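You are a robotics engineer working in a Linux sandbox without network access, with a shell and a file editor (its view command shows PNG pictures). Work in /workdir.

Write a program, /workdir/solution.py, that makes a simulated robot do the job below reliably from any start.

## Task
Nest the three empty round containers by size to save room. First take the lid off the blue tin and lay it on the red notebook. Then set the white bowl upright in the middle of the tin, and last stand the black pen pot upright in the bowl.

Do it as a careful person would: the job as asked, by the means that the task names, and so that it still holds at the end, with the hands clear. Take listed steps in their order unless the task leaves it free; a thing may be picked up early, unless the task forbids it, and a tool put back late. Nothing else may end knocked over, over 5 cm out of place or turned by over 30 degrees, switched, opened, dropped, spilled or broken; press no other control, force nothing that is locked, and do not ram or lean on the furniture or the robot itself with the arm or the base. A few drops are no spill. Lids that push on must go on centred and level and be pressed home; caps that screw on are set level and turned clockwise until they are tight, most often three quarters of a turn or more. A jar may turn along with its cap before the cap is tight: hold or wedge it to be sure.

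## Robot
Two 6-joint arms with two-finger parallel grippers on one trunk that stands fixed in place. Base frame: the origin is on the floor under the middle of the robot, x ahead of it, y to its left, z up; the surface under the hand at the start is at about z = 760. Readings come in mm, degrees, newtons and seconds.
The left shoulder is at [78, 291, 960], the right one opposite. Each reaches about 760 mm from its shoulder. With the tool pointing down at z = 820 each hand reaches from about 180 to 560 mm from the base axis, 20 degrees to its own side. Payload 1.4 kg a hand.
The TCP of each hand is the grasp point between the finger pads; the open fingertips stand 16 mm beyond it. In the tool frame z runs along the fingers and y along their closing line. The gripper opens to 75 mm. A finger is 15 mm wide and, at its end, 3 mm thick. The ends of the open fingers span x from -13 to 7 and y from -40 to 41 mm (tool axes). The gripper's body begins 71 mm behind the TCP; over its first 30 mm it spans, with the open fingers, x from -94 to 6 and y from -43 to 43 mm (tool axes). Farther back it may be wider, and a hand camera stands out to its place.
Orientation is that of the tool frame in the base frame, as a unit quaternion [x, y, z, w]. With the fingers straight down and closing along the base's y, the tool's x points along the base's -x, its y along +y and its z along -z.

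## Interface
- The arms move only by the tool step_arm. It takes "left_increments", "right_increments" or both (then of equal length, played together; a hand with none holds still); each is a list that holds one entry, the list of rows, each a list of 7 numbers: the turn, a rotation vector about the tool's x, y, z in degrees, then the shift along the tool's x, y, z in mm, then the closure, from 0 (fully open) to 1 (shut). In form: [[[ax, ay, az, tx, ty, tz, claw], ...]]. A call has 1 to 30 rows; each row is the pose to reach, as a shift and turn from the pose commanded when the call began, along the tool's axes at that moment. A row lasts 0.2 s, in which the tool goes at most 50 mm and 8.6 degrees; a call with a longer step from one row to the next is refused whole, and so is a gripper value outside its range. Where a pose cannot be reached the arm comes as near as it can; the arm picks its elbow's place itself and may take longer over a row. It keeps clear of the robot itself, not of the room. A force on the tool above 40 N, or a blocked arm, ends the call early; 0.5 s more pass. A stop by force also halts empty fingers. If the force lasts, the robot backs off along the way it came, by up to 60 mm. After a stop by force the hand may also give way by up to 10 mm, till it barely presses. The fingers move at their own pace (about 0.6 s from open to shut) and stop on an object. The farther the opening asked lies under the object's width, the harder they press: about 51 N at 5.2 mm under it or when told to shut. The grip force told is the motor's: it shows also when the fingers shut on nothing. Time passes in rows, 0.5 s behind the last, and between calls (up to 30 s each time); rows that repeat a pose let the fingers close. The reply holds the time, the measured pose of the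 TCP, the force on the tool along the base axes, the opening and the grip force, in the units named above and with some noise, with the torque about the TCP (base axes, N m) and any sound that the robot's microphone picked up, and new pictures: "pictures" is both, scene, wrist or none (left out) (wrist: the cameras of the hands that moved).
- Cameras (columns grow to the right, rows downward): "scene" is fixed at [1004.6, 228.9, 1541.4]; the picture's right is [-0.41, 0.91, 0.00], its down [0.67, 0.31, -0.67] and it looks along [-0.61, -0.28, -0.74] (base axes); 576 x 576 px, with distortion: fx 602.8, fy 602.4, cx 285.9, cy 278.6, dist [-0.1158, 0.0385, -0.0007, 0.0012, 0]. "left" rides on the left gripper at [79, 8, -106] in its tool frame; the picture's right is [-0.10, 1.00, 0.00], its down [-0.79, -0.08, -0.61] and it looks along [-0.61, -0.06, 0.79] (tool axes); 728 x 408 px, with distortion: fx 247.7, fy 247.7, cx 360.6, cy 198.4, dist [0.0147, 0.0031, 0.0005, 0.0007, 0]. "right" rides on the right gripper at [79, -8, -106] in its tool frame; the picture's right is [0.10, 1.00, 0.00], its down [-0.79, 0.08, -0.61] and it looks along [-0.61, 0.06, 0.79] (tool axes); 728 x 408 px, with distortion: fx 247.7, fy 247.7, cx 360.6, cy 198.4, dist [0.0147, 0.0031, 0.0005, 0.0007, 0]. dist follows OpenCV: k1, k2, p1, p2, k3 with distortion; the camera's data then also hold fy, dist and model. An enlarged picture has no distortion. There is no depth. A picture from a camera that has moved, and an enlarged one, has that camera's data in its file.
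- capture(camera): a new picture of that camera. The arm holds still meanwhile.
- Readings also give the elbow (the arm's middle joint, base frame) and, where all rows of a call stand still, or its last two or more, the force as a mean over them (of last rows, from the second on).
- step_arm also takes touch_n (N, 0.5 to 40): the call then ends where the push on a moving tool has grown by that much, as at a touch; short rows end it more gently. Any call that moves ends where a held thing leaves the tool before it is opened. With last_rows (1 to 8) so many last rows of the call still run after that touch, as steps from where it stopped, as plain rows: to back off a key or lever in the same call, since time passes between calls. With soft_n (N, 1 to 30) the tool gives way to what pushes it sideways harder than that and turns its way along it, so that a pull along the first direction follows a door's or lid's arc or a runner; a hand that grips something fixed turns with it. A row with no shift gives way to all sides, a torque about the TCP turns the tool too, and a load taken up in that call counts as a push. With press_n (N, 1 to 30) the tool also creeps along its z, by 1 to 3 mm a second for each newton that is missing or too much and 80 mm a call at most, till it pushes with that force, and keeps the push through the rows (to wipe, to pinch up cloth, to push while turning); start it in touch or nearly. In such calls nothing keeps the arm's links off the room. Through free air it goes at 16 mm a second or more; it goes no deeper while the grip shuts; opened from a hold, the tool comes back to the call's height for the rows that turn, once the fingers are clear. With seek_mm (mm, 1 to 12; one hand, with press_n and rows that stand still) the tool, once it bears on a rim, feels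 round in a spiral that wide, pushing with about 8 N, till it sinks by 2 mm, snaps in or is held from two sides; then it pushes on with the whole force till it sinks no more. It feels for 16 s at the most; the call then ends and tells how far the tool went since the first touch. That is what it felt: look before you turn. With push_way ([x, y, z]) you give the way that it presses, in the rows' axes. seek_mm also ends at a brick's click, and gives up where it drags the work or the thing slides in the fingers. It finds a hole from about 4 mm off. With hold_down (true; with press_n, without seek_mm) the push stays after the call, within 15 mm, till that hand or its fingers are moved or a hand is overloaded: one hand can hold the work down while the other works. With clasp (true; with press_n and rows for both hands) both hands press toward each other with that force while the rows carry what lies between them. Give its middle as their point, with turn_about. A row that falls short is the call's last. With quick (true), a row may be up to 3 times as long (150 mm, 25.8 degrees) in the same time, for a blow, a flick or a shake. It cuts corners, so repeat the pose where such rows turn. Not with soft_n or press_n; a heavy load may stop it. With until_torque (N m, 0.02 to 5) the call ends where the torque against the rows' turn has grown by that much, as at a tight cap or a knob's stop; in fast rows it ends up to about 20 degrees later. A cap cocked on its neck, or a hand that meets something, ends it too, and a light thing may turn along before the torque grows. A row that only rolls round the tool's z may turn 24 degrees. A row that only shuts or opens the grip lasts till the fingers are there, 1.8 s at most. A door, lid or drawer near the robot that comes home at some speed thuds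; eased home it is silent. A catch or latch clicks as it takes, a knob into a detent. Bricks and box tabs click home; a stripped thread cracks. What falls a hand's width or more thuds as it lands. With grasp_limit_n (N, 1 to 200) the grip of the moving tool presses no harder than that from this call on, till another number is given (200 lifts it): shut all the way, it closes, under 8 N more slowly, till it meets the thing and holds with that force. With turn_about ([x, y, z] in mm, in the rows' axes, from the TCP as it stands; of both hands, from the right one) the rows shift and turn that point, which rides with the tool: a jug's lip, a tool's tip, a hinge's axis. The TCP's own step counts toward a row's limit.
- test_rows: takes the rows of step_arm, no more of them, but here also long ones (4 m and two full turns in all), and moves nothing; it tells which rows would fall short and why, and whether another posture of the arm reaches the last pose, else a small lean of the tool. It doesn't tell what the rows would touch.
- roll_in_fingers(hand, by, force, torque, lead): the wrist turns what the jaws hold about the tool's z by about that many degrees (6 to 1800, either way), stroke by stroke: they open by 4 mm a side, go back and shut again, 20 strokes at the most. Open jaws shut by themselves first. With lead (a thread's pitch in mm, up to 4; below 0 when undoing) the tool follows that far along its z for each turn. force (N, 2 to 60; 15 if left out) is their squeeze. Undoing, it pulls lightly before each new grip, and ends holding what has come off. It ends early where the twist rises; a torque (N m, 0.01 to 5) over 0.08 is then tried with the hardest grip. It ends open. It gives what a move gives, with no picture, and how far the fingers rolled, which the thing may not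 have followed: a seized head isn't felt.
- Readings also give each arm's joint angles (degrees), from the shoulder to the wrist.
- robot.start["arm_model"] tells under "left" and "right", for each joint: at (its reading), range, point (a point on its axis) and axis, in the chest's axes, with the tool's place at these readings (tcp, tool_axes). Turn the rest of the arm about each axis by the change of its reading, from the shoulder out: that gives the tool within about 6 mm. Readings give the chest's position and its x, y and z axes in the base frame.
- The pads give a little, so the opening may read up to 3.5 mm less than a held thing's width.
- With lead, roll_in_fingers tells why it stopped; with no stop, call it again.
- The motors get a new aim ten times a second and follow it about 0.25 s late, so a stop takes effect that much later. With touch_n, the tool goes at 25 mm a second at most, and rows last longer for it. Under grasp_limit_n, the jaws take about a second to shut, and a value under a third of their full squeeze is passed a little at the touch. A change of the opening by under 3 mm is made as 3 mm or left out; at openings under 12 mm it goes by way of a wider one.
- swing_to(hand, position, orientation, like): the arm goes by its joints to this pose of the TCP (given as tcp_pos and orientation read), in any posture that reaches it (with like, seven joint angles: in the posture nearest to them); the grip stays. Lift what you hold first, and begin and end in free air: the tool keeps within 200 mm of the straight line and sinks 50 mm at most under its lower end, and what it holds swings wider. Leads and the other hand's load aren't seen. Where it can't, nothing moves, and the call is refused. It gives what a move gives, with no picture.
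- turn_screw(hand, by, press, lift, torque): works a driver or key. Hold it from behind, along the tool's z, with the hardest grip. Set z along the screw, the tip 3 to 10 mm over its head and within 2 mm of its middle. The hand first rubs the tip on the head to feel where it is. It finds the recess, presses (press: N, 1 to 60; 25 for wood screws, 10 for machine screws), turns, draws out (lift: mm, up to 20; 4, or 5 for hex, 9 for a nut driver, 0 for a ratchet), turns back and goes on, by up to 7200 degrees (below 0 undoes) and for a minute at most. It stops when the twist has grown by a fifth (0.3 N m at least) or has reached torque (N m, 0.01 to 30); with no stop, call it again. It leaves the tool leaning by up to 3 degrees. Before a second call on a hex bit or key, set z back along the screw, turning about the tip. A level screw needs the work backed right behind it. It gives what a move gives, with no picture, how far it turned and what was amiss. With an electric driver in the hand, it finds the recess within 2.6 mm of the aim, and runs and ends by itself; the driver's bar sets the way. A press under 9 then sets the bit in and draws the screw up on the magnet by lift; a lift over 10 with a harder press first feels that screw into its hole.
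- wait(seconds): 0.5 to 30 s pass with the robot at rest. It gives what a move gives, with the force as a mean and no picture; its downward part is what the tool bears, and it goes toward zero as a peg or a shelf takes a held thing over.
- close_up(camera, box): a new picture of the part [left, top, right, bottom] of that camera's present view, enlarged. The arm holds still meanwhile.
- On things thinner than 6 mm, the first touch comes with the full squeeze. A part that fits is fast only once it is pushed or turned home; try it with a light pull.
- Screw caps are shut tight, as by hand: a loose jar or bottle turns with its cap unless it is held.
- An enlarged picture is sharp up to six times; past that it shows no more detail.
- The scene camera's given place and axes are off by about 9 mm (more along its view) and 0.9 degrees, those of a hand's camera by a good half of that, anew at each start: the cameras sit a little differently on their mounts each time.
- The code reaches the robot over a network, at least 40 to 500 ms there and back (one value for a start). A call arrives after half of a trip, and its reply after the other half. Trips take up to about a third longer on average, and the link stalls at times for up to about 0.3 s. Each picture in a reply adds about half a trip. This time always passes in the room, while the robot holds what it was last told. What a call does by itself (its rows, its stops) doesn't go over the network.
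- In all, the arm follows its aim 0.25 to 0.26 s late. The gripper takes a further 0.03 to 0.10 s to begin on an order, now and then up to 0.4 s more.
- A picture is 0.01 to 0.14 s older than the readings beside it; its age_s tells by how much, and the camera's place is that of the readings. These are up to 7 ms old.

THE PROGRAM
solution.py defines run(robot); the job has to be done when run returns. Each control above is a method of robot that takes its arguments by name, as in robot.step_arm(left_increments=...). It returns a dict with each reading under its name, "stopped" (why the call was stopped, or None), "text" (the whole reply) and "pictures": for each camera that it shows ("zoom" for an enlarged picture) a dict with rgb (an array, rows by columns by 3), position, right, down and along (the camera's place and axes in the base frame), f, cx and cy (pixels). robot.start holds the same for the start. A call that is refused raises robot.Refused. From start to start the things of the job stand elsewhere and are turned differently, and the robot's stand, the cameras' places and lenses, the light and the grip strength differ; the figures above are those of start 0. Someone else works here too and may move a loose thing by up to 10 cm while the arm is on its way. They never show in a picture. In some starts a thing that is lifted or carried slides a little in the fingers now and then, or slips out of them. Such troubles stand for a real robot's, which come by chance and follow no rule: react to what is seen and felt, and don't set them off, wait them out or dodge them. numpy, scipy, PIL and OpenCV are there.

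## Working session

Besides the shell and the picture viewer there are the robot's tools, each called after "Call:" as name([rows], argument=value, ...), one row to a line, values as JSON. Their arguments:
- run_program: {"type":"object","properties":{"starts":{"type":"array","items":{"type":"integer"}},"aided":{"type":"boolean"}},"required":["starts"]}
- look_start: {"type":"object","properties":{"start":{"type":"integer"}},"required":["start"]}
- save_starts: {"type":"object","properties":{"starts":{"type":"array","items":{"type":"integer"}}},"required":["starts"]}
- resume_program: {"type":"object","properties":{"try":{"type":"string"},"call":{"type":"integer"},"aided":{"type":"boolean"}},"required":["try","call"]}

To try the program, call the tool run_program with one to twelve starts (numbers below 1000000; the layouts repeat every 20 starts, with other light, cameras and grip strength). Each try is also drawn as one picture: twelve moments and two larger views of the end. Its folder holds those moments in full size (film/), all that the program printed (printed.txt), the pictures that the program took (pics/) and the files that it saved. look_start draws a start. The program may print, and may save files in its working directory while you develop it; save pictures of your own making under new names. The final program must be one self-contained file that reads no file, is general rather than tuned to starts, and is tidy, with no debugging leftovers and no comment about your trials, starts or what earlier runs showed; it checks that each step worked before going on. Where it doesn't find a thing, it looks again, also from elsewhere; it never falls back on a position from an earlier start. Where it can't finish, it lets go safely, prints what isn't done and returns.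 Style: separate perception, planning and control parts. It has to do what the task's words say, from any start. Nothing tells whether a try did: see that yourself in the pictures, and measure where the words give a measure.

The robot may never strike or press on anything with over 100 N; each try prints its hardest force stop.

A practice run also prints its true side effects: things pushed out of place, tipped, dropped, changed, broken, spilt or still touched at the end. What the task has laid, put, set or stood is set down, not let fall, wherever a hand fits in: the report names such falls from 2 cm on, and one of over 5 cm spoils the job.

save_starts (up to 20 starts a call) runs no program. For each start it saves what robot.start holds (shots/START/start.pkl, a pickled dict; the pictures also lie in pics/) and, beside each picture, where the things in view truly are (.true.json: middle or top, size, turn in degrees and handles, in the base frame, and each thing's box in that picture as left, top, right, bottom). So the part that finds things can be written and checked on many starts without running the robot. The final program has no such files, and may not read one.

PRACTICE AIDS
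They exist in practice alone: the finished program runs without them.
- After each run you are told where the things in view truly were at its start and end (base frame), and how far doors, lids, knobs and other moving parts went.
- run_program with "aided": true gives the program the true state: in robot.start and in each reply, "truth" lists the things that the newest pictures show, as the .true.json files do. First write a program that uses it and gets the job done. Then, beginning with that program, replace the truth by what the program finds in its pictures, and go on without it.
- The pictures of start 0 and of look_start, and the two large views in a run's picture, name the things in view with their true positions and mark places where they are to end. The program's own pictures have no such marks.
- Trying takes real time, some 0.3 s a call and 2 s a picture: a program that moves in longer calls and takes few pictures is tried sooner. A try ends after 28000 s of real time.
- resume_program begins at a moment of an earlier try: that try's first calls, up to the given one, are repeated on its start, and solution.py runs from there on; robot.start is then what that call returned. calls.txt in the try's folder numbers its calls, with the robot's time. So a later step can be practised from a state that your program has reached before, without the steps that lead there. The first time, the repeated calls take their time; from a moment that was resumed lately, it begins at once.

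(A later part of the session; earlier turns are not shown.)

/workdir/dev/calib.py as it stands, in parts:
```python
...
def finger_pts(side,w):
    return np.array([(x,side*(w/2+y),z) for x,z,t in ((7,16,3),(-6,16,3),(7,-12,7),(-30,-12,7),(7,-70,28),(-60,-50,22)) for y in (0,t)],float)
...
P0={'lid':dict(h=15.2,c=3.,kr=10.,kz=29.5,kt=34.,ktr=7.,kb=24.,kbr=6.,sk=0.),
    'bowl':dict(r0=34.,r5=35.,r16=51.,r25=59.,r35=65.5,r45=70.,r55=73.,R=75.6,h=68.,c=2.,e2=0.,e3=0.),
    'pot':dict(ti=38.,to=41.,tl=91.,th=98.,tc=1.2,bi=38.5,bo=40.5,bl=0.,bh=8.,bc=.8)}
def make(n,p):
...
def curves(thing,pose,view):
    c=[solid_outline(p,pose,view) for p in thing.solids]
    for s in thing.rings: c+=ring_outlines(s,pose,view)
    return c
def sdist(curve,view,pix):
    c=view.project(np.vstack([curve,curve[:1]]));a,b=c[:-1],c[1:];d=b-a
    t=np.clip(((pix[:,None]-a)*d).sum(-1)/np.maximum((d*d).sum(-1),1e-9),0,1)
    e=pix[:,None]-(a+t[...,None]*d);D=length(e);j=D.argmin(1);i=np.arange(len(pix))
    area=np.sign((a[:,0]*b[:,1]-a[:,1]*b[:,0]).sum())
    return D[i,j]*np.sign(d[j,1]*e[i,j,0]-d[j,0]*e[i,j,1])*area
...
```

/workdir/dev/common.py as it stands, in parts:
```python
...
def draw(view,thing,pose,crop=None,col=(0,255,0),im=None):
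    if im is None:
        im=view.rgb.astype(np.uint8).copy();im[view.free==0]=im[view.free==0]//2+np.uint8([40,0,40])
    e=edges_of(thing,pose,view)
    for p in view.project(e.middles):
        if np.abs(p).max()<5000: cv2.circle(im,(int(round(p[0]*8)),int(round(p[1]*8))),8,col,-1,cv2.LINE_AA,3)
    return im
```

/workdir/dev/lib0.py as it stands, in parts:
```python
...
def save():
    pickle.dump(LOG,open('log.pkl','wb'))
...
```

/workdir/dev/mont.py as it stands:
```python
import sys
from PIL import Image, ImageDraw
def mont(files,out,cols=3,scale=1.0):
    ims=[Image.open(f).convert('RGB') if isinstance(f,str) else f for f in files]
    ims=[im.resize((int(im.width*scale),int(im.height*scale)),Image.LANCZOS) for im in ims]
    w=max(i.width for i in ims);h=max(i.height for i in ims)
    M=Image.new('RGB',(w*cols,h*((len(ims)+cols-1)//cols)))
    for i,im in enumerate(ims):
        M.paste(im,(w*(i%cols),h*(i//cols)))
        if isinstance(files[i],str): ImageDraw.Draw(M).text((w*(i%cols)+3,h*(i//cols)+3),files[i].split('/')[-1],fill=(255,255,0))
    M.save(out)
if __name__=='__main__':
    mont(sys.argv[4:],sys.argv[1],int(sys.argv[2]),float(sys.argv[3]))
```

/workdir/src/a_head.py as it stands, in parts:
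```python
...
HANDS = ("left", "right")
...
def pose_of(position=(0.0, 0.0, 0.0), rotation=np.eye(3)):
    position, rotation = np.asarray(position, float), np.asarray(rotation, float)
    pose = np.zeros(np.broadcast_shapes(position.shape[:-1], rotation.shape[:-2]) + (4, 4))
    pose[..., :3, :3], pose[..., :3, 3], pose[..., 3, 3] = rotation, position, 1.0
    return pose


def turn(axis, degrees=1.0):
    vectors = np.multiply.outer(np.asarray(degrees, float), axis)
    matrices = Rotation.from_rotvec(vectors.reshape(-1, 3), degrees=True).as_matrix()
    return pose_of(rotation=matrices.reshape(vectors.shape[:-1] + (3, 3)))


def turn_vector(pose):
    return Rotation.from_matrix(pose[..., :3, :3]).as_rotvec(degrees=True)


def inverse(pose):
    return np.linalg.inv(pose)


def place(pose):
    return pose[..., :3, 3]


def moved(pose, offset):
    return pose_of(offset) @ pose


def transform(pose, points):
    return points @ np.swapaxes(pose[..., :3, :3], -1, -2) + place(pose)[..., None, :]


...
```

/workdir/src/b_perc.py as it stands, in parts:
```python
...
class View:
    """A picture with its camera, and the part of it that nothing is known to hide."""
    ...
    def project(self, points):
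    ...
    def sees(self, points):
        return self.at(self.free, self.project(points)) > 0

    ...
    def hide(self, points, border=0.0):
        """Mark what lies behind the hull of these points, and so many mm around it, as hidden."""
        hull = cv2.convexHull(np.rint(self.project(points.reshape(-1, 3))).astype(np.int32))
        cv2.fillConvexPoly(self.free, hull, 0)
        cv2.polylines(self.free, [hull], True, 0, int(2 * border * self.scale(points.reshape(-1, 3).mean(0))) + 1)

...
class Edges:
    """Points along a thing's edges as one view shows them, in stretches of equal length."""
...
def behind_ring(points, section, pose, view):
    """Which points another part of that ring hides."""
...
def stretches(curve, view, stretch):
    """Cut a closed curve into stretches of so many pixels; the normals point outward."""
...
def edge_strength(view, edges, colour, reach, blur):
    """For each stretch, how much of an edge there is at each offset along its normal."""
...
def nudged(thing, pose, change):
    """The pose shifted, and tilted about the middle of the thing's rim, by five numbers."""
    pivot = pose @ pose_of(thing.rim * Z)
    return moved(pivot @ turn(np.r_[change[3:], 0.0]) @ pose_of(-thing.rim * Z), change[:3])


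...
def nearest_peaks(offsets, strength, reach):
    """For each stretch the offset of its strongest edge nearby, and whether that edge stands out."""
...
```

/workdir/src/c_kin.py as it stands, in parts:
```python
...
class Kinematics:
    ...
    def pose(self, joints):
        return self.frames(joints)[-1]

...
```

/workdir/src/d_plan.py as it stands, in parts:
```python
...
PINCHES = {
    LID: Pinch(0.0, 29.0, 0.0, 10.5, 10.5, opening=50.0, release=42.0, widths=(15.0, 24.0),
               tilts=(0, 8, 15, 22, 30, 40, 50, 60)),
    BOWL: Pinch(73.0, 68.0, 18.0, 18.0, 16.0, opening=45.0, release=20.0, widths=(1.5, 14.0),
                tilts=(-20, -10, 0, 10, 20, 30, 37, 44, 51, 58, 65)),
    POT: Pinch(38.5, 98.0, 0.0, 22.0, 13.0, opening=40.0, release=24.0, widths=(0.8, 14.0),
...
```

```bash
cd /workdir; cat dev/common.py dev/calib.py dev/mock.py; cat dev/ex3.py
```

```text
import pickle,json,time,sys,glob
sys.path.insert(0,'/workdir/dev')
from mont import *
exec(''.join(open(f).read() for f in sorted(glob.glob('/workdir/src/[a-e]*.py'),key=lambda f:f.replace('a_head','a0'))))
np.set_printoptions(precision=1, suppress=True, linewidth=200)
NAMES={LID:'lid',TIN:'notions tin',BOWL:'button bowl',POT:'pen pot'}
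def truth(r): return {o['name']:o for o in r['truth'] if 'foot_top_z' in o}
def tpose(r,k):
    o=truth(r)[NAMES[k]];return pose_of(o['centre'][:2]+[o['foot_top_z'][0]])
def draw(view,thing,pose,crop=None,col=(0,255,0),im=None):
    if im is None:
        im=view.rgb.astype(np.uint8).copy();im[view.free==0]=im[view.free==0]//2+np.uint8([40,0,40])
    e=edges_of(thing,pose,view)
    for p in view.project(e.middles):
        if np.abs(p).max()<5000: cv2.circle(im,(int(round(p[0]*8)),int(round(p[1]*8))),8,col,-1,cv2.LINE_AA,3)
    return im
exec(open('dev/common.py').read())
from scipy.spatial import cKDTree
def finger_pts(side,w):
    return np.array([(x,side*(w/2+y),z) for x,z,t in ((7,16,3),(-6,16,3),(7,-12,7),(-30,-12,7),(7,-70,28),(-60,-50,22)) for y in (0,t)],float)
def wview(r,hand,pic=None):
    v=View(pic or r['pictures'][hand]);T=pose_of(r[hand+'_tcp_pos'],Rotation.from_quat(r[hand+'_orientation']).as_matrix())
    for side in (-1,1): v.hide(transform(T,finger_pts(side,r[hand+'_gripper_width'])),4)
    v.hide(transform(T,np.array([(x,y,z) for x in (7,-94) for y in (-50,50) for z in (-65,-110)],float)),3)
    return v
P0={'lid':dict(h=15.2,c=3.,kr=10.,kz=29.5,kt=34.,ktr=7.,kb=24.,kbr=6.,sk=0.),
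    'bowl':dict(r0=34.,r5=35.,r16=51.,r25=59.,r35=65.5,r45=70.,r55=73.,R=75.6,h=68.,c=2.,e2=0.,e3=0.),
    'pot':dict(ti=38.,to=41.,tl=91.,th=98.,tc=1.2,bi=38.5,bo=40.5,bl=0.,bh=8.,bc=.8)}
def make(n,p):
    if n=='lid':
        c=p['c'];body=[(81,p['sk'])]+[(81-c+c*np.cos(a),p['h']-c+c*np.sin(a)) for a in np.linspace(0,np.pi/2,4)]
        knob=((p['kbr'],p['kb']),(p['kr']-.7,p['kz']-2.5),(p['kr'],p['kz']),(p['kr']-.7,p['kz']+2.5),(p['ktr'],p['kt']))
        return replace(LID,solids=(tuple(body),knob))
    if n=='bowl':
        c=p['c'];from scipy.interpolate import PchipInterpolator as PI
        zs=[16,25,35,45,55,p['h']-c];f=PI(zs,[p['r16'],p['r25'],p['r35'],p['r45'],p['r55'],p['R']]);zz=np.linspace(16,zs[-1],14)[:-1]
        return replace(BOWL,solids=(tuple([(p['r0'],0)]+list(zip(f(zz),zz))+[(p['R']-c+c*np.cos(a),p['h']-c+c*np.sin(a)) for a in np.linspace(0,np.pi/2,4)]),))
    return replace(POT,rings=(band(p['ti'],p['to'],p['tl'],p['th'],p['tc']),band(p['bi'],p['bo'],p['bl'],p['bh'],p['bc'])))
def curves(thing,pose,view):
    c=[solid_outline(p,pose,view) for p in thing.solids]
    for s in thing.rings: c+=ring_outlines(s,pose,view)
    return c
def sdist(curve,view,pix):
    c=view.project(np.vstack([curve,curve[:1]]));a,b=c[:-1],c[1:];d=b-a
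    t=np.clip(((pix[:,None]-a)*d).sum(-1)/np.maximum((d*d).sum(-1),1e-9),0,1)
    e=pix[:,None]-(a+t[...,None]*d);D=length(e);j=D.argmin(1);i=np.arange(len(pix))
    area=np.sign((a[:,0]*b[:,1]-a[:,1]*b[:,0]).sum())
    return D[i,j]*np.sign(d[j,1]*e[i,j,0]-d[j,0]*e[i,j,1])*area
KEY={LID:'lid',BOWL:'bowl',POT:'pot'}
obs=[]
for s in (0,1,2,4,5,7,10,11,14,18,19):
    L=pickle.load(open(f'runs/004_start{s}/log.pkl','rb'))
    for k in KEY:
        r=[r for t,r in L if t=='z '+NAMES[k]][0]
        obs.append(dict(n=KEY[k],s=s,v=View(r['pictures']['zoom']),T=tpose(L[0][1],k),scene=True,yaw=truth(L[0][1])[NAMES[k]]['yaw']))
for f in glob.glob('runs/00[45]_start*/log.pkl'):
    for t,r in pickle.load(open(f,'rb')):
        for k in KEY:
            if t=='w '+NAMES[k] and NAMES[k] in truth(r): obs.append(dict(n=KEY[k],s=f[5:-8],v=wview(r,r['hand']),T=tpose(r,k),scene=False,hand=r['hand'],r=r))
if __name__=='__main__':
    ims=[]
    for o in obs:
        th=make(o['n'],P0[o['n']])
        g=locate(o['v'],th,o['T'],(12,12,12,1.5 if o['scene'] else 4));o['pose']=None if g is None else g.pose;o['g']=g
        if not o['scene']:
            if g is None: print(o['s'],o['n'],None);continue
            d=place(g.pose@pose_of(th.rim*Z))-place(o['T'])-th.rim*Z
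            print(o['s'],o['n'],o['hand'][0],d,turn_vector(g.pose)[:2],f'sup {g.support:.2f} seen {g.seen:.2f} sc {g.score:.2f}',g.spread)
    pickle.dump([o['pose'] for o in obs],open('dev/poses.pkl','wb'))
import pickle,json,sys,os,numpy as np,runpy
from scipy.spatial.transform import Rotation as Rot
class Robot:
    class Refused(Exception): pass
    def __init__(s,n):
        s.start=pickle.load(open(f'/workdir/shots/{n}/start.pkl','rb'))
        s.start['truth']=json.load(open(f'/workdir/shots/{n}/pics/000_scene.true.json'))['things'];s.st=dict(s.start);s.n=0
    def step_arm(s,**k):
        s.n+=1
        for h in ('left','right'):
            if h+'_increments' in k:
                rows=np.array(k[h+'_increments'][0]);assert len(rows)<=30
                d=np.diff(np.vstack([np.zeros(7),rows]),axis=0);assert np.linalg.norm(d[:,3:6],axis=1).max()<=50
                R=Rot.from_quat(s.st[h+'_orientation'])
                s.st[h+'_tcp_pos']=list(np.array(s.st[h+'_tcp_pos'])+R.apply(rows[-1,3:6]))
                s.st[h+'_orientation']=list((R*Rot.from_rotvec(rows[-1,:3],degrees=True)).as_quat())
                s.st[h+'_gripper_width']=75*(1-rows[-1,6])
        return dict(s.st)
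    def capture(s,**k): return dict(s.st)
    def close_up(s,**k): return dict(s.st)
os.chdir('/tmp')
for n in sys.argv[1:]:
    r=Robot(n);runpy.run_path('/workdir/solution.py')['run'](r);print(n,'calls',r.n)
import pickle
LOG=[]
def truth(r): return {o['name']:o for o in r['truth'] if 'foot_top_z' in o}
def proj(pic,P):
    d=np.asarray(P,float)-pic['position']
    z=d@pic['along'];x=d@pic['right']/z;y=d@pic['down']/z
    k=pic.get('dist');r2=x*x+y*y;s=1+k[0]*r2+k[1]*r2*r2
    return np.array([pic['f']*x*s+pic['cx'],pic['fy']*y*s+pic['cy']])
def zoom(robot,P,half,tag):
    pic=robot.start['pictures']['scene']
    u=proj(pic,P);h=half*pic['f']/np.linalg.norm(P-pic['position'])
    box=[max(0,u[0]-h),max(0,u[1]-h),min(575,u[0]+h),min(575,u[1]+h)]
    r=robot.close_up(camera='scene',box=[int(b) for b in box]);LOG.append((tag,r));return r
def run(robot):
    try: work(robot)
    except Exception as e: print(repr(e))
    finally: pickle.dump(LOG,open('log.pkl','wb'))
def work(robot):
    LOG.append(('start',robot.start))
    t=truth(robot.start);P=Planner(robot.start)
    arms={h:Arm(robot,P.arms[h]) for h in HANDS}
    poses={k:pose_of(t[k.name]['centre'][:2]+[t[k.name]['foot_top_z'][0]]) for k in (LID,TIN,BOWL,POT)}
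    for a in arms.values(): a.follow(P.route(a.hand,a.pose,a.kinematics.rest(),poses))
    nb=np.array(t['notebook']['centre'][:2]+[773.])
    for k,goal,car in ((BOWL,poses[TIN],(TIN,)),(POT,moved(poses[TIN],9*Z),(TIN,BOWL))):
        g=P.grasps(k,{a:b for a,b in poses.items() if a is not LID or k is LID},goal,car)[0];a=arms[g.hand];pick=poses[k]@g.tool
        a.opening=PINCHES[k].opening
        a.follow(P.route(g.hand,a.pose,standing_off(pick,*P.LOOK),poses))
        for off in (P.LOOK,(42,10)):
            a.settle(standing_off(pick,*off))
            r=robot.capture(camera=g.hand);r['hand']=g.hand;r['grasp']=g.tool;LOG.append(('w '+k.name,r))
            tt=truth(r)
            if k.name in tt and length(np.array(tt[k.name]['centre'])-t[k.name]['centre'])>3:
                print('MOVED',k.name,t[k.name]['centre'],tt[k.name]['centre'],off);break
        r=robot.close_up(camera=g.hand,box=[240,110,480,245]);r['hand']=g.hand;LOG.append(('tips '+k.name,r))
        a.follow(standing_off(pick,*P.LOOK))
        a.follow(P.route(g.hand,a.pose,a.kinematics.rest(),poses))
```

```bash
cd /workdir; python3 - <<'E'
import re
s=open('dev/calib.py').read()
old=s[s.index('def wview'):s.index('P0=')]
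new='''def campose(pic): return pose_of(pic['position'],np.array([pic['right'],pic['down'],pic['along']]).T)
def toolpose(r,hand): return pose_of(r[hand+'_tcp_pos'],Rotation.from_quat(r[hand+'_orientation']).as_matrix())
def wview(r,hand,start,width,pic=None):
    pic=pic or r['pictures'][hand];v=View(pic)
    T=campose(pic)@inverse(campose(start['pictures'][hand]))@toolpose(start,hand);v.T=T
    for side in (-1,1): v.hide(transform(T,finger_pts(side,width)),4)
    v.hide(transform(T,np.array([(x,y,z) for x in (7,-94) for y in (-50,50) for z in (-65,-100)],float)),3)
    return v
'''
s=s.replace(old,new)
s=s.replace('''    for t,r in pickle.load(open(f,'rb')):
''','''    L=pickle.load(open(f,'rb'))
    for t,r in L:
''').replace("wview(r,r['hand'])","wview(r,hand_of(r),L[0][1],PINCHES[k].opening)").replace("hand=r['hand']","hand=hand_of(r)")
s=s.replace("obs=[]","def hand_of(r): return [h for h in HANDS if h in r['pictures']][0]\nobs=[]")
open('dev/calib.py','w').write(s)
E
time python3 dev/calib.py
```

```text
004_start14 lid r [ 4.9 -0.   4.7] [-0.6 -0.4] sup 1.00 seen 0.79 sc 1.99 [0.4 0.3 0.7 0.6 0.6]
004_start14 lid r [3.7 0.9 5.2] [-0.5 -0.7] sup 0.97 seen 0.67 sc 2.04 [0.2 0.2 0.4 0.5 0.5]
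004_start18 lid r [ 7.2 14.4 10.8] [ 3.3 -1.8] sup 0.97 seen 0.85 sc 1.97 [0.4 0.3 0.7 0.6 0.7]
004_start18 lid r [ 4.3 10.1 10.9] [ 3.7 -2.2] sup 0.92 seen 0.71 sc 1.80 [0.2 0.2 0.3 0.4 0.5]
005_start1 bowl l [ -0.5   1.2 -16.5] [-0.9  2. ] sup 1.00 seen 1.00 sc 2.27 [0.6 0.4 1.2 0.7 0.9]
005_start1 bowl l [  2.9   0.8 -15.8] [-0.5  2.6] sup 1.00 seen 0.91 sc 2.21 [0.4 0.3 0.7 0.5 0.5]
005_start1 pot l [  9.9  -4.  -12.3] [1.7 2.3] sup 0.79 seen 0.32 sc 0.72 [1.7 1.  0.9 0.5 0.5]
005_start1 pot l [ 11.7  -6.  -10.1] [0.9 1.8] sup 0.87 seen 0.35 sc 0.88 [1.5 0.7 0.5 0.3 0.3]
004_start11 lid r [ 8.2 12.2  5. ] [ 1.3 -1.3] sup 0.91 seen 0.85 sc 2.06 [0.4 0.3 0.7 0.6 0.7]
004_start11 lid r [ 6.4 12.1  4.6] [ 1.2 -1.6] sup 0.84 seen 0.74 sc 1.76 [0.2 0.2 0.4 0.5 0.5]
005_start7 bowl r [ 0.4  0.2 -4.6] [-0.5  0.1] sup 1.00 seen 0.57 sc 2.37 [1.7 0.9 1.1 0.8 0.8]
005_start7 bowl r [ 0.6  1.6 -2.9] [-1.   0.5] sup 0.89 seen 0.60 sc 1.80 [0.8 0.6 0.6 0.5 0.5]
005_start7 pot r [-2.4  1.3 -6.8] [-0.5  0.9] sup 0.82 seen 0.43 sc 0.63 [1.4 0.3 0.9 0.5 0.5]
005_start7 pot r [-1.   2.7 -5.4] [-0.5  1.1] sup 0.71 seen 0.41 sc 0.64 [0.8 0.3 0.4 0.3 0.3]
004_start5 lid r [-3.4  0.6 -5. ] [-0.5  3.1] sup 1.00 seen 0.74 sc 1.89 [0.5 0.3 0.7 0.6 0.7]
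004_start5 lid r [ 0.1  0.4 -3.8] [-0.4  2.8] sup 0.94 seen 0.65 sc 1.88 [0.3 0.2 0.4 0.4 0.5]
005_start19 bowl l [ 1.7 -0.7  5.2] [-1.8 -2.2] sup 1.00 seen 0.77 sc 2.34 [0.6 0.5 1.3 0.9 0.8]
005_start19 bowl l [-1.7  2.5  7.3] [-2.1 -2. ] sup 1.00 seen 0.79 sc 2.09 [1.2 0.8 1.8 1.1 0.7]
005_start19 pot l [0.6 1.8 7.3] [-0.1 -1.5] sup 0.83 seen 0.73 sc 0.73 [0.8 0.3 0.9 0.3 0.3]
005_start19 pot l [-1.   3.9  5.3] [-0.  -2.1] sup 0.64 seen 0.73 sc 0.60 [0.5 0.3 0.5 0.2 0.3]
004_start1 lid r [ 0.4 -5.2 -0.3] [-1.2  0.7] sup 0.97 seen 0.68 sc 1.94 [0.5 0.3 0.7 0.6 0.6]
004_start1 lid r [ 0.3 -2.9  0.7] [-1.   0.6] sup 0.94 seen 0.62 sc 1.87 [0.3 0.2 0.3 0.4 0.5]
005_start18 bowl l [ -7.7   9.2 -21.3] [1.4 4.7] sup 1.00 seen 0.47 sc 2.44 [1.6 3.1 3.1 1.1 1.2]
005_start18 bowl l [ -0.6   4.  -17.7] [1.9 4.8] sup 0.92 seen 0.51 sc 2.15 [0.6 1.6 1.2 0.6 0.7]
005_start18 pot r [-1.   2.3 24.1] [ 2.2 -3.1] sup 0.88 seen 0.40 sc 1.12 [1.6 0.5 0.4 0.4 0.4]
005_start18 pot r [ 3.1  1.1 21.4] [ 2.1 -3.3] sup 0.79 seen 0.36 sc 0.89 [1.8 0.6 0.2 0.3 0.3]
005_start5 bowl l [-0.8 -3.6  4.5] [-1.  -1.7] sup 1.00 seen 0.90 sc 2.46 [0.5 0.3 1.1 0.7 0.8]
005_start5 bowl l [-2.4 -2.3  4.3] [-1.2 -1.5] sup 1.00 seen 0.78 sc 2.29 [0.3 0.3 0.5 0.5 0.4]
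005_start5 pot r [  1.8   0.7 -11.1] [-1.4  0.9] sup 0.87 seen 0.56 sc 0.68 [0.9 0.4 0.9 0.5 0.3]
005_start5 pot r [ 4.  -1.7 -7.8] [-0.6  1.7] sup 0.75 seen 0.63 sc 0.64 [0.6 0.3 0.5 0.2 0.2]
004_start4 lid r [11.   1.  -2.5] [-1.1 -0.3] sup 0.97 seen 0.73 sc 2.14 [0.5 0.4 0.7 0.6 0.6]
004_start4 lid r [ 9.3  2.9 -2. ] [-0.8 -0.5] sup 0.94 seen 0.69 sc 2.11 [0.3 0.2 0.4 0.4 0.4]
004_start2 lid r [ 3.  -0.1  4.4] [0.3 0.3] sup 1.00 seen 0.72 sc 2.07 [0.4 0.4 0.6 0.6 0.6]
004_start2 lid r [ 3.3 -0.9  4.9] [0.4 0.2] sup 0.97 seen 0.65 sc 2.04 [0.2 0.2 0.3 0.4 0.4]
005_start11 bowl l [ 3.  -5.2  3.5] [-1.5 -3.4] sup 1.00 seen 0.87 sc 2.54 [0.5 0.4 1.1 0.8 0.8]
005_start11 bowl l [-0.2 -2.5  3.9] [-1.8 -3.3] sup 1.00 seen 0.75 sc 2.54 [0.3 0.3 0.6 0.5 0.5]
005_start11 pot r [ 9.3  8.7 10.3] [ 1. -3.] sup 0.80 seen 0.65 sc 0.75 [1.  0.4 0.8 0.4 0.2]
005_start11 pot r [7.  8.2 9.8] [ 1.3 -2.7] sup 0.75 seen 0.58 sc 0.66 [0.7 0.3 0.4 0.3 0.2]
004_start0 lid l [ 4.8 -4.6  8.1] [-1.7 -0.7] sup 0.94 seen 0.74 sc 1.76 [0.4 0.4 0.7 0.6 0.6]
004_start0 lid l [ 2.5 -4.9  8.3] [-1.5 -0.9] sup 0.91 seen 0.66 sc 1.61 [0.2 0.2 0.3 0.4 0.4]
005_start2 bowl l [-11.6  -6.   -9.1] [-0.4  2.2] sup 1.00 seen 0.44 sc 2.38 [4.  1.3 1.8 1.  0.8]
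005_start2 bowl l [-3.3 -2.1 -8.1] [-0.8  1.3] sup 0.92 seen 0.49 sc 1.68 [1.7 0.8 0.5 0.5 0.5]
005_start2 pot r [16.7  0.9 -1.8] [-0.7  2.6] sup 0.75 seen 0.42 sc 0.81 [2.3 0.8 1.2 0.5 0.5]
005_start2 pot r [ 1.4 -3.4  3.2] [-0.6 -0.5] sup 0.88 seen 0.38 sc 1.14 [0.9 0.2 0.3 0.3 0.2]
004_start10 lid r [-0.   4.   0.2] [1.1 2.3] sup 0.97 seen 0.76 sc 2.15 [0.5 0.3 0.7 0.6 0.7]
004_start10 lid r [2.  4.  1.1] [1.3 2. ] sup 0.94 seen 0.67 sc 2.01 [0.2 0.2 0.4 0.4 0.5]
004_start19 lid l [ 0.3 -2.2  6.4] [-2.6 -1.4] sup 0.97 seen 0.73 sc 1.74 [0.5 0.3 0.6 0.6 0.6]
004_start19 lid l [-1.9 -0.8  5.1] [-2.3 -1.5] sup 0.94 seen 0.64 sc 1.65 [0.3 0.2 0.3 0.3 0.5]
005_start0 bowl l [ 6.7 -5.   9. ] [-1.  -2.4] sup 1.00 seen 0.83 sc 2.24 [0.6 0.4 1.3 0.7 0.9]
005_start0 bowl l [ 7.3 -1.5  8.3] [-0.7 -1.7] sup 1.00 seen 0.25 sc 2.51 [0.6 2.3 3.6 1.2 2.3]
005_start0 pot r [ 7.3  5.9 20.3] [ 1.2 -4. ] sup 0.83 seen 0.40 sc 0.93 [1.9 0.9 0.5 0.4 0.4]
005_start0 pot r [28.3 28.6 16.9] [-7.2  6.2] sup 0.46 seen 0.33 sc 0.71 [6.3 2.1 0.6 0.6 0.7]
004_start7 lid r [-5.  -1.9 -2.3] [-0.6  1.3] sup 1.00 seen 0.72 sc 1.93 [0.5 0.3 0.7 0.6 0.6]
004_start7 lid r [-3.4 -1.3 -1.5] [-0.7  1.1] sup 0.97 seen 0.61 sc 1.83 [0.3 0.2 0.3 0.4 0.5]
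real	1m2.129s
user	0m58.459s
sys	0m3.069s
```

```bash
cd /workdir; cat dev/mont.py; cat > dev/t6.py <<'E'
__name__='x'
exec(open('dev/calib.py').read())
poses=pickle.load(open('dev/poses.pkl','rb'))
ims=[]
for o,p in zip(obs,poses):
    if o['n']=='pot' and o['scene'] and o['s'] in (0,5): ims.append(cv2.resize(o['v'].rgb.astype(np.uint8),None,fx=1.4,fy=1.4,interpolation=cv2.INTER_CUBIC))
from PIL import Image
Image.fromarray(np.hstack(ims)).save('dev/a.png')
ims=[]
for o,p in zip(obs,poses):
    if o['n']=='pot' and not o['scene'] and o['s'] in ('005_start19','005_start5'): ims.append(draw(o['v'],make('pot',P0['pot']),p))
Image.fromarray(np.vstack([np.hstack(ims[:2]),np.hstack(ims[2:])])).save('dev/b.png')
E
python3 dev/t6.py
```

```text
import sys
from PIL import Image, ImageDraw
def mont(files,out,cols=3,scale=1.0):
    ims=[Image.open(f).convert('RGB') if isinstance(f,str) else f for f in files]
    ims=[im.resize((int(im.width*scale),int(im.height*scale)),Image.LANCZOS) for im in ims]
    w=max(i.width for i in ims);h=max(i.height for i in ims)
    M=Image.new('RGB',(w*cols,h*((len(ims)+cols-1)//cols)))
    for i,im in enumerate(ims):
        M.paste(im,(w*(i%cols),h*(i//cols)))
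        if isinstance(files[i],str): ImageDraw.Draw(M).text((w*(i%cols)+3,h*(i//cols)+3),files[i].split('/')[-1],fill=(255,255,0))
    M.save(out)
if __name__=='__main__':
    mont(sys.argv[4:],sys.argv[1],int(sys.argv[2]),float(sys.argv[3]))
```

View /workdir/dev/a.png

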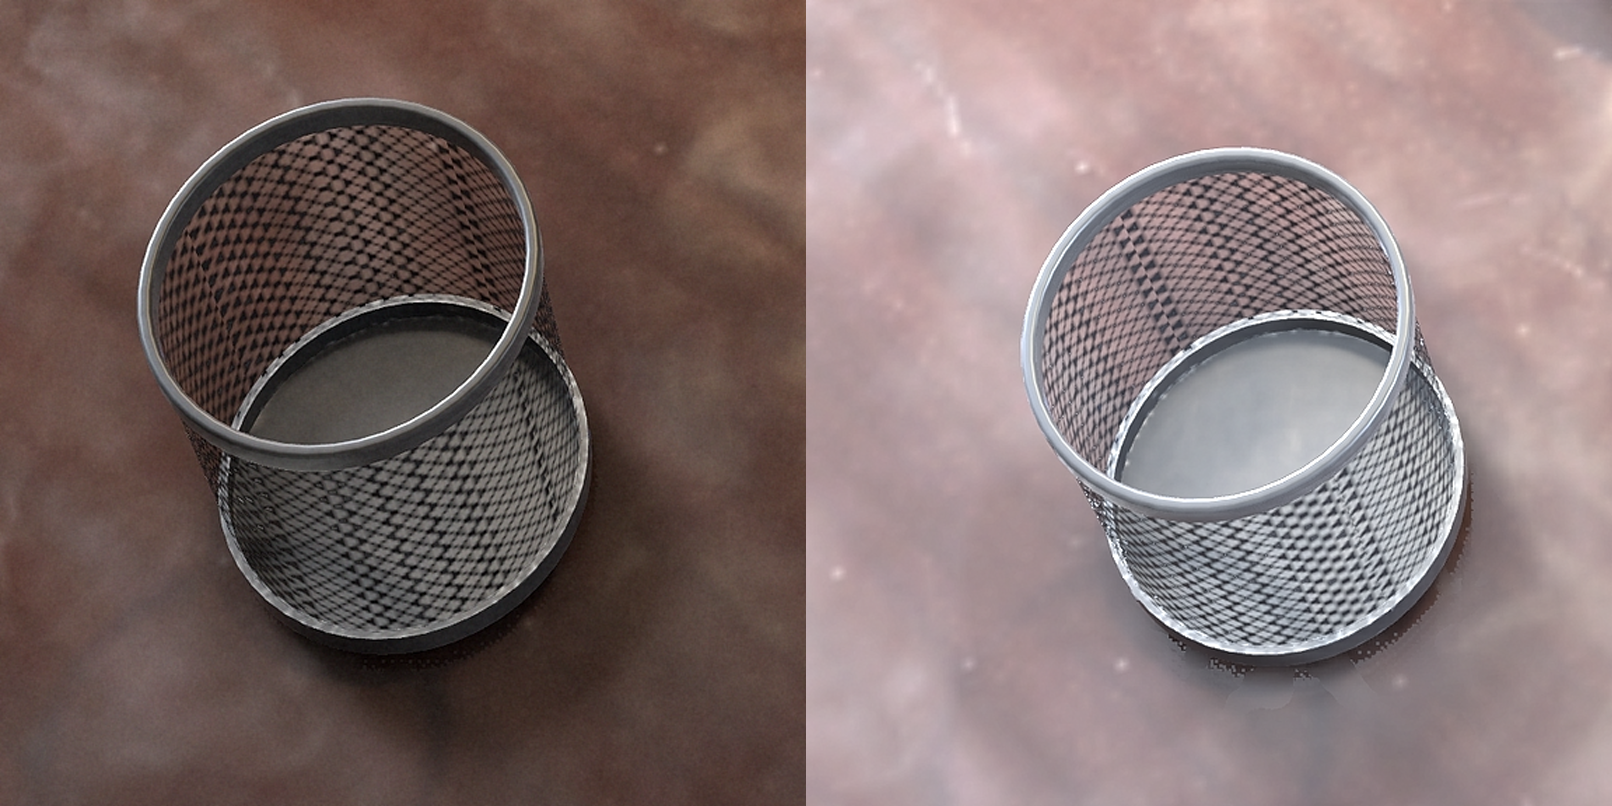

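View /workdir/dev/b.png

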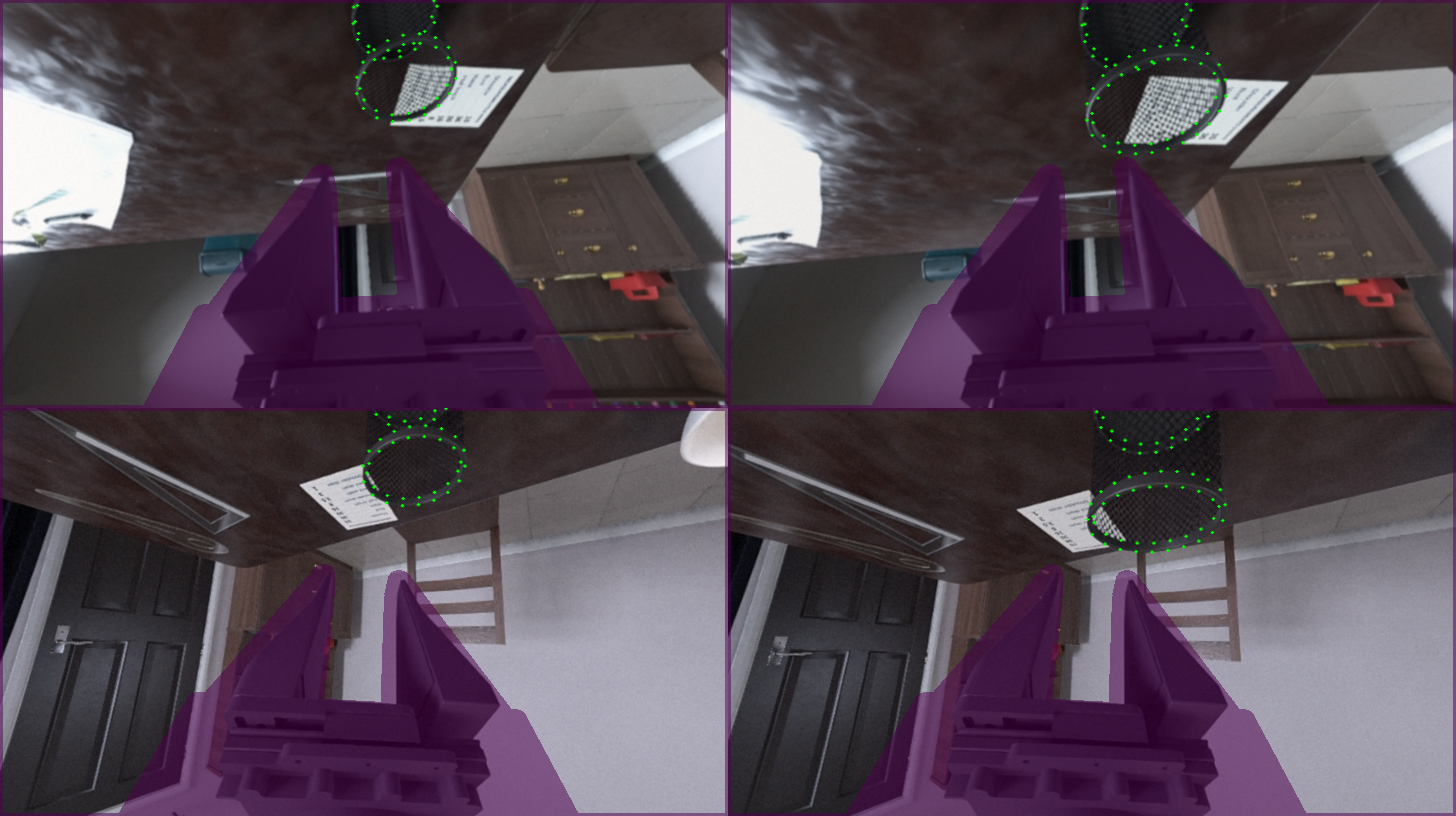

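```bash
cd /workdir; cat > dev/calib2.py <<'E'
__name__='x'
exec(open('dev/calib.py').read())
from scipy.optimize import least_squares
poses=pickle.load(open('dev/poses.pkl','rb'))
for o,p in zip(obs,poses): o['pose']=p
obs=[o for o in obs if o['pose'] is not None and not (o['s']=='005_start0' and o['n']=='pot' and abs(turn_vector(o['pose'])[0])>5)]
P={k:dict(v) for k,v in P0.items()}
FREE=[('lid',k) for k in ('h','c','kr','kz','kt','ktr','kb')]+[('bowl',k) for k in ('r25','r35','r45','r55','R','h','c')]+[('pot',k) for k in ('ti','to','tl','th','tc','bi','bo','bl','bh')]
def measure(o,win):
    th=make(o['n'],P[o['n']]);v=o['v'];cs=curves(th,o['pose'],v);o['pts']=[]
    for i,c in enumerate(cs):
        pts,nr=stretches(c,v,16.);e=Edges(pts,nr,np.full(len(pts),i==0 and bool(th.solids)))
        for s in th.rings: e=e[~behind_ring(e.middles,s,o['pose'],v)]
        e=e[v.sees(e.points).all(1)]
        if len(e.points)==0: o['pts'].append(np.zeros((0,2)));continue
        off,st=edge_strength(v,e,th.colour,10.,1.)
        f,cl=nearest_peaks(off,st,win)
        o['pts'].append((v.project(e.middles)+e.normals[:,4]*f[:,None])[cl])
def res(o,P,pose):
    th=make(o['n'],P[o['n']]);cs=curves(th,pose,o['v'])
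    return np.concatenate([sdist(c,o['v'],p) if len(p) else np.zeros(0) for c,p in zip(cs,o['pts'])])
starts=sorted({o['s'] for o in obs if o['scene']})
cam={s:np.zeros(6) for s in starts}
def camT(o,c):
    E=pose_of(o['v'].origin);return moved(E@turn(c[3:])@inverse(E),c[:3])
from scipy.spatial.transform import Rotation
for s in starts:
    oo=[o for o in obs if o['scene'] and o['s']==s]
    cam[s]=least_squares(lambda c:np.concatenate([np.r_[(lambda d:(d@o['v'].axes.T)*(1,1,.03))(place(camT(o,c)@o['T']@pose_of(40*Z))-place(o['pose']@pose_of(40*Z)))] for o in oo]+[c/(9,9,9,.9,.9,.9)*.2]),np.zeros(6)).x
for it in range(7):
    for o in obs: measure(o,(4.,3.,3.,2.5,2.,2.,2.)[it] if o['scene'] else 2.)
    wr=[o for o in obs if not o['scene']]
    N=len(FREE)+6*len(starts)+5*len(wr);H=np.zeros((N,N));g=np.zeros(N);stat={}
    for o in obs:
        th=make(o['n'],P[o['n']])
        if o['scene']:
            base=len(FREE)+6*starts.index(o['s']);f=lambda d:camT(o,cam[o['s']]+d)@o['T'];n=6
        else:
            base=len(FREE)+6*len(starts)+5*[id(x) for x in wr].index(id(o));f=lambda d:nudged(th,o['pose'],d);n=5
        p0=f(np.zeros(n));r=res(o,P,p0);cols=[];idx=[]
        for j,(nm,k) in enumerate(FREE):
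            if nm==o['n']:
                Q={nm:dict(P[nm])};Q[nm][k]+=.05;cols.append((res(o,Q,p0)-r)/.05);idx.append(j)
        for j in range(n):
            cols.append((res(o,P,f(.01*np.eye(n)[j]))-r)/.01);idx.append(base+j)
        J=np.array(cols).T;w=1/(1+(r/(3. if it<2 else .7))**2)*(1 if o['scene'] else .3)
        H[np.ix_(idx,idx)]+=(J.T*w)@J;g[idx]+=(J.T*w)@r
        stat.setdefault((o['n'],o['scene']),[]).append(np.median(abs(r)))
    for j,(nm,k) in enumerate(FREE): H[j,j]+=1/1.5**2;g[j]+=(P[nm][k]-P0[nm][k])/1.5**2
    for i,s in enumerate(starts):
        a=len(FREE)+6*i;w=1/np.array([9,9,9,.9,.9,.9])**2;H[range(a,a+6),range(a,a+6)]+=w;g[a:a+6]+=w*cam[s]
    H+=1e-3*np.eye(N);d=-np.linalg.solve(H,g)
    for j,(nm,k) in enumerate(FREE): P[nm][k]+=d[j]
    for i,s in enumerate(starts): cam[s]=cam[s]+d[len(FREE)+6*i:][:6]
    for i,o in enumerate(wr): o['pose']=nudged(make(o['n'],P[o['n']]),o['pose'],d[len(FREE)+6*len(starts)+5*i:][:5])
    for o in obs:
        if o['scene'] and it>=1: o['pose']=camT(o,cam[o['s']])@o['T']
    print(it,{k:round(float(np.mean(v)),2) for k,v in stat.items()})
for n in P: print(n,{k:round(float(v),2) for k,v in P[n].items()})
for s in starts: print(s,np.round(cam[s],2))
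pickle.dump((P,cam),open('dev/shape.pkl','wb'))
for o in obs:
    if o['scene']:
        th=make(o['n'],P[o['n']]);g=fit(o['v'],th,o['pose'],o['pose'],(15,15,15,3.),6.)
        d=(place(g.pose@pose_of(th.rim*Z))-place(o['pose']@pose_of(th.rim*Z)))@o['v'].axes.T
        print(o['s'],o['n'],o['yaw'],d,turn_vector(inverse(o['pose'])@g.pose)[:2],f'{g.support:.2f}')
E
time python3 dev/calib2.py
```

```text
0 {('lid', True): 2.01, ('bowl', True): 1.5, ('pot', True): 3.36, ('lid', False): 0.13, ('bowl', False): 0.11, ('pot', False): 0.33}
1 {('lid', True): 1.05, ('bowl', True): 0.79, ('pot', True): 2.01, ('lid', False): 0.27, ('bowl', False): 0.29, ('pot', False): 0.45}
2 {('lid', True): 1.2, ('bowl', True): 0.51, ('pot', True): 1.16, ('lid', False): 0.38, ('bowl', False): 0.13, ('pot', False): 0.49}
3 {('lid', True): 1.05, ('bowl', True): 0.34, ('pot', True): 0.72, ('lid', False): 0.31, ('bowl', False): 0.07, ('pot', False): 0.42}
4 {('lid', True): 0.9, ('bowl', True): 0.31, ('pot', True): 0.75, ('lid', False): 0.27, ('bowl', False): 0.07, ('pot', False): 0.52}
5 {('lid', True): 0.74, ('bowl', True): 0.28, ('pot', True): 0.51, ('lid', False): 0.25, ('bowl', False): 0.07, ('pot', False): 0.42}
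6 {('lid', True): 0.59, ('bowl', True): 0.28, ('pot', True): 0.47, ('lid', False): 0.23, ('bowl', False): 0.07, ('pot', False): 0.4}
lid {'h': 14.57, 'c': 7.82, 'kr': 9.5, 'kz': 27.9, 'kt': 32.56, 'ktr': 5.87, 'kb': 24.0, 'kbr': 6.0, 'sk': 0.0}
bowl {'r0': 34.0, 'r5': 35.0, 'r16': 51.0, 'r25': 59.57, 'r35': 66.04, 'r45': 70.66, 'r55': 73.48, 'R': 75.0, 'h': 64.66, 'c': -0.05, 'e2': 0.0, 'e3': 0.0}
pot {'ti': 37.89, 'to': 40.94, 'tl': 88.03, 'th': 95.03, 'tc': 0.47, 'bi': 39.15, 'bo': 41.02, 'bl': -2.42, 'bh': 3.78, 'bc': 0.8}
0 [ 6.8 10.1 15.8 -0.9  0.1  0.2]
1 [18.4  8.6 15.4 -0.4 -0.9  0.2]
2 [  5.8 -11.2   9.3  -0.4   0.6  -0.5]
4 [ 2.7 -1.6  6.7  0.4  0.1 -0.3]
5 [ 7.   3.1  5.3  0.3  0.3 -0.5]
7 [ 11.7 -10.2  -6.5  -0.3   0.9  -0.9]
10 [ 4.9 -4.7  6.9 -0.7 -0.  -0.2]
11 [14.5  4.4 14.3 -0.9 -0.2  0.8]
14 [3.  2.  2.5 0.  0.6 0.2]
18 [ -6.7 -15.2 -21.9   0.1   1.2   0.3]
19 [-0.8  4.8 -5.8  0.2  0.7  0.3]
0 lid -135.0 [-0.5 -0.   3.1] [-0.3  0.4] 0.92
0 bowl 34.0 [0.  0.5 1.2] [0.5 0.5] 0.97
0 pot -43.0 [ 0.2 -0.2 -0.6] [-0.  -0.3] 0.73
1 lid -90.0 [-0.3  0.2  2.3] [-0.1  0.4] 0.84
1 bowl 8.0 [0.1 0.1 0.7] [0.5 0.1] 1.00
1 pot -5.0 [-0.1  0.1  0.6] [ 0.1 -0.1] 0.77
2 lid -135.0 [ 0.7 -0.1  2.7] [0.1 0.2] 0.85
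2 bowl -101.0 [-0.7 -0.5 -2.2] [-0.4 -0.5] 1.00
2 pot -144.0 [-0.1 -0.1 -0.5] [-0.  0.] 0.80
4 lid -135.0 [0.  0.3 3.2] [-0.   0.3] 0.89
4 bowl -158.0 [0.6 0.2 1.3] [0.2 0.4] 0.88
4 pot 138.0 [0.1 0.1 0.6] [ 0.  -0.1] 0.83
5 lid -135.0 [0.  0.1 2.5] [-0.2  0.1] 0.91
5 bowl -103.0 [0.1 0.5 1.4] [-0.5  0.9] 0.91
5 pot 27.0 [ 0.1 -0.2 -0.9] [ 0.2 -0.5] 0.70
7 lid -135.0 [ 0.3 -0.2  3.7] [-0.2  0. ] 0.95
7 bowl 48.0 [ 0.1 -0.5 -1.7] [ 0.7 -0.3] 1.00
7 pot -51.0 [ 0.4  0.1 -0.8] [-0.3 -0.4] 0.73
10 lid -135.0 [ 0.1 -0.1 -2.1] [-0.4 -0.2] 0.87
10 bowl 10.0 [-0.1 -0.4 -1.7] [-0.  -0.4] 0.94
10 pot 170.0 [ 0.3 -0.6 -0.7] [-1.   0.6] 0.69
11 lid -135.0 [-0.1  0.2  1.4] [-0.2  0.4] 0.86
11 bowl -127.0 [0.  0.5 1.2] [0.7 1.1] 0.99
11 pot 28.0 [-0.6  0.1  1.6] [0.  0.1] 0.79
14 lid -135.0 [0.4 0.  1.9] [0.2 0.1] 0.92
14 bowl 97.0 [-1.4 -0.6 -4.2] [-0.5 -0.5] 1.00
14 pot -166.0 [-0.  -1.  -1.3] [ 0.  -0.5] 0.68
18 lid -135.0 [0.5 0.1 5.2] [-0.3  0.3] 0.91
18 bowl -144.0 [-0.  -0.3 -0.7] [ 0.7 -0.3] 1.00
18 pot -1.0 [0.  0.1 0.2] [-0.2 -0.3] 0.76
19 lid -90.0 [-0.   0.2  3.2] [-0.  -0.1] 0.91
19 bowl 50.0 [0.2 0.4 1.6] [0.7 0.9] 1.00
19 pot 67.0 [-0.  -0.6 -1.9] [-0.1  0.2] 0.90
real	0m14.913s
user	0m14.221s
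sys	0m0.707s
```

```bash
cd /workdir; cat > dev/t7.py <<'E'
__name__='x'
exec(open('dev/calib.py').read())
from PIL import Image
P,cam=pickle.load(open('dev/shape.pkl','rb'))
def camT(o,c):
    E=pose_of(o['v'].origin);return moved(E@turn(c[3:])@inverse(E),c[:3])
ims=[]
for o in obs:
    if o['scene'] and (o['n'],o['s']) in (('lid',0),('lid',7),('bowl',0),('bowl',7)):
        im=draw(o['v'],make(o['n'],P[o['n']]),camT(o,cam[o['s']])@o['T'])
        ims.append(cv2.resize(im[40:540,40:540],None,fx=1.5,fy=1.5,interpolation=cv2.INTER_CUBIC))
Image.fromarray(np.vstack([np.hstack(ims[:2]),np.hstack(ims[2:])])).save('dev/a.png')
E
python3 dev/t7.py
```

```text
(no output)
```

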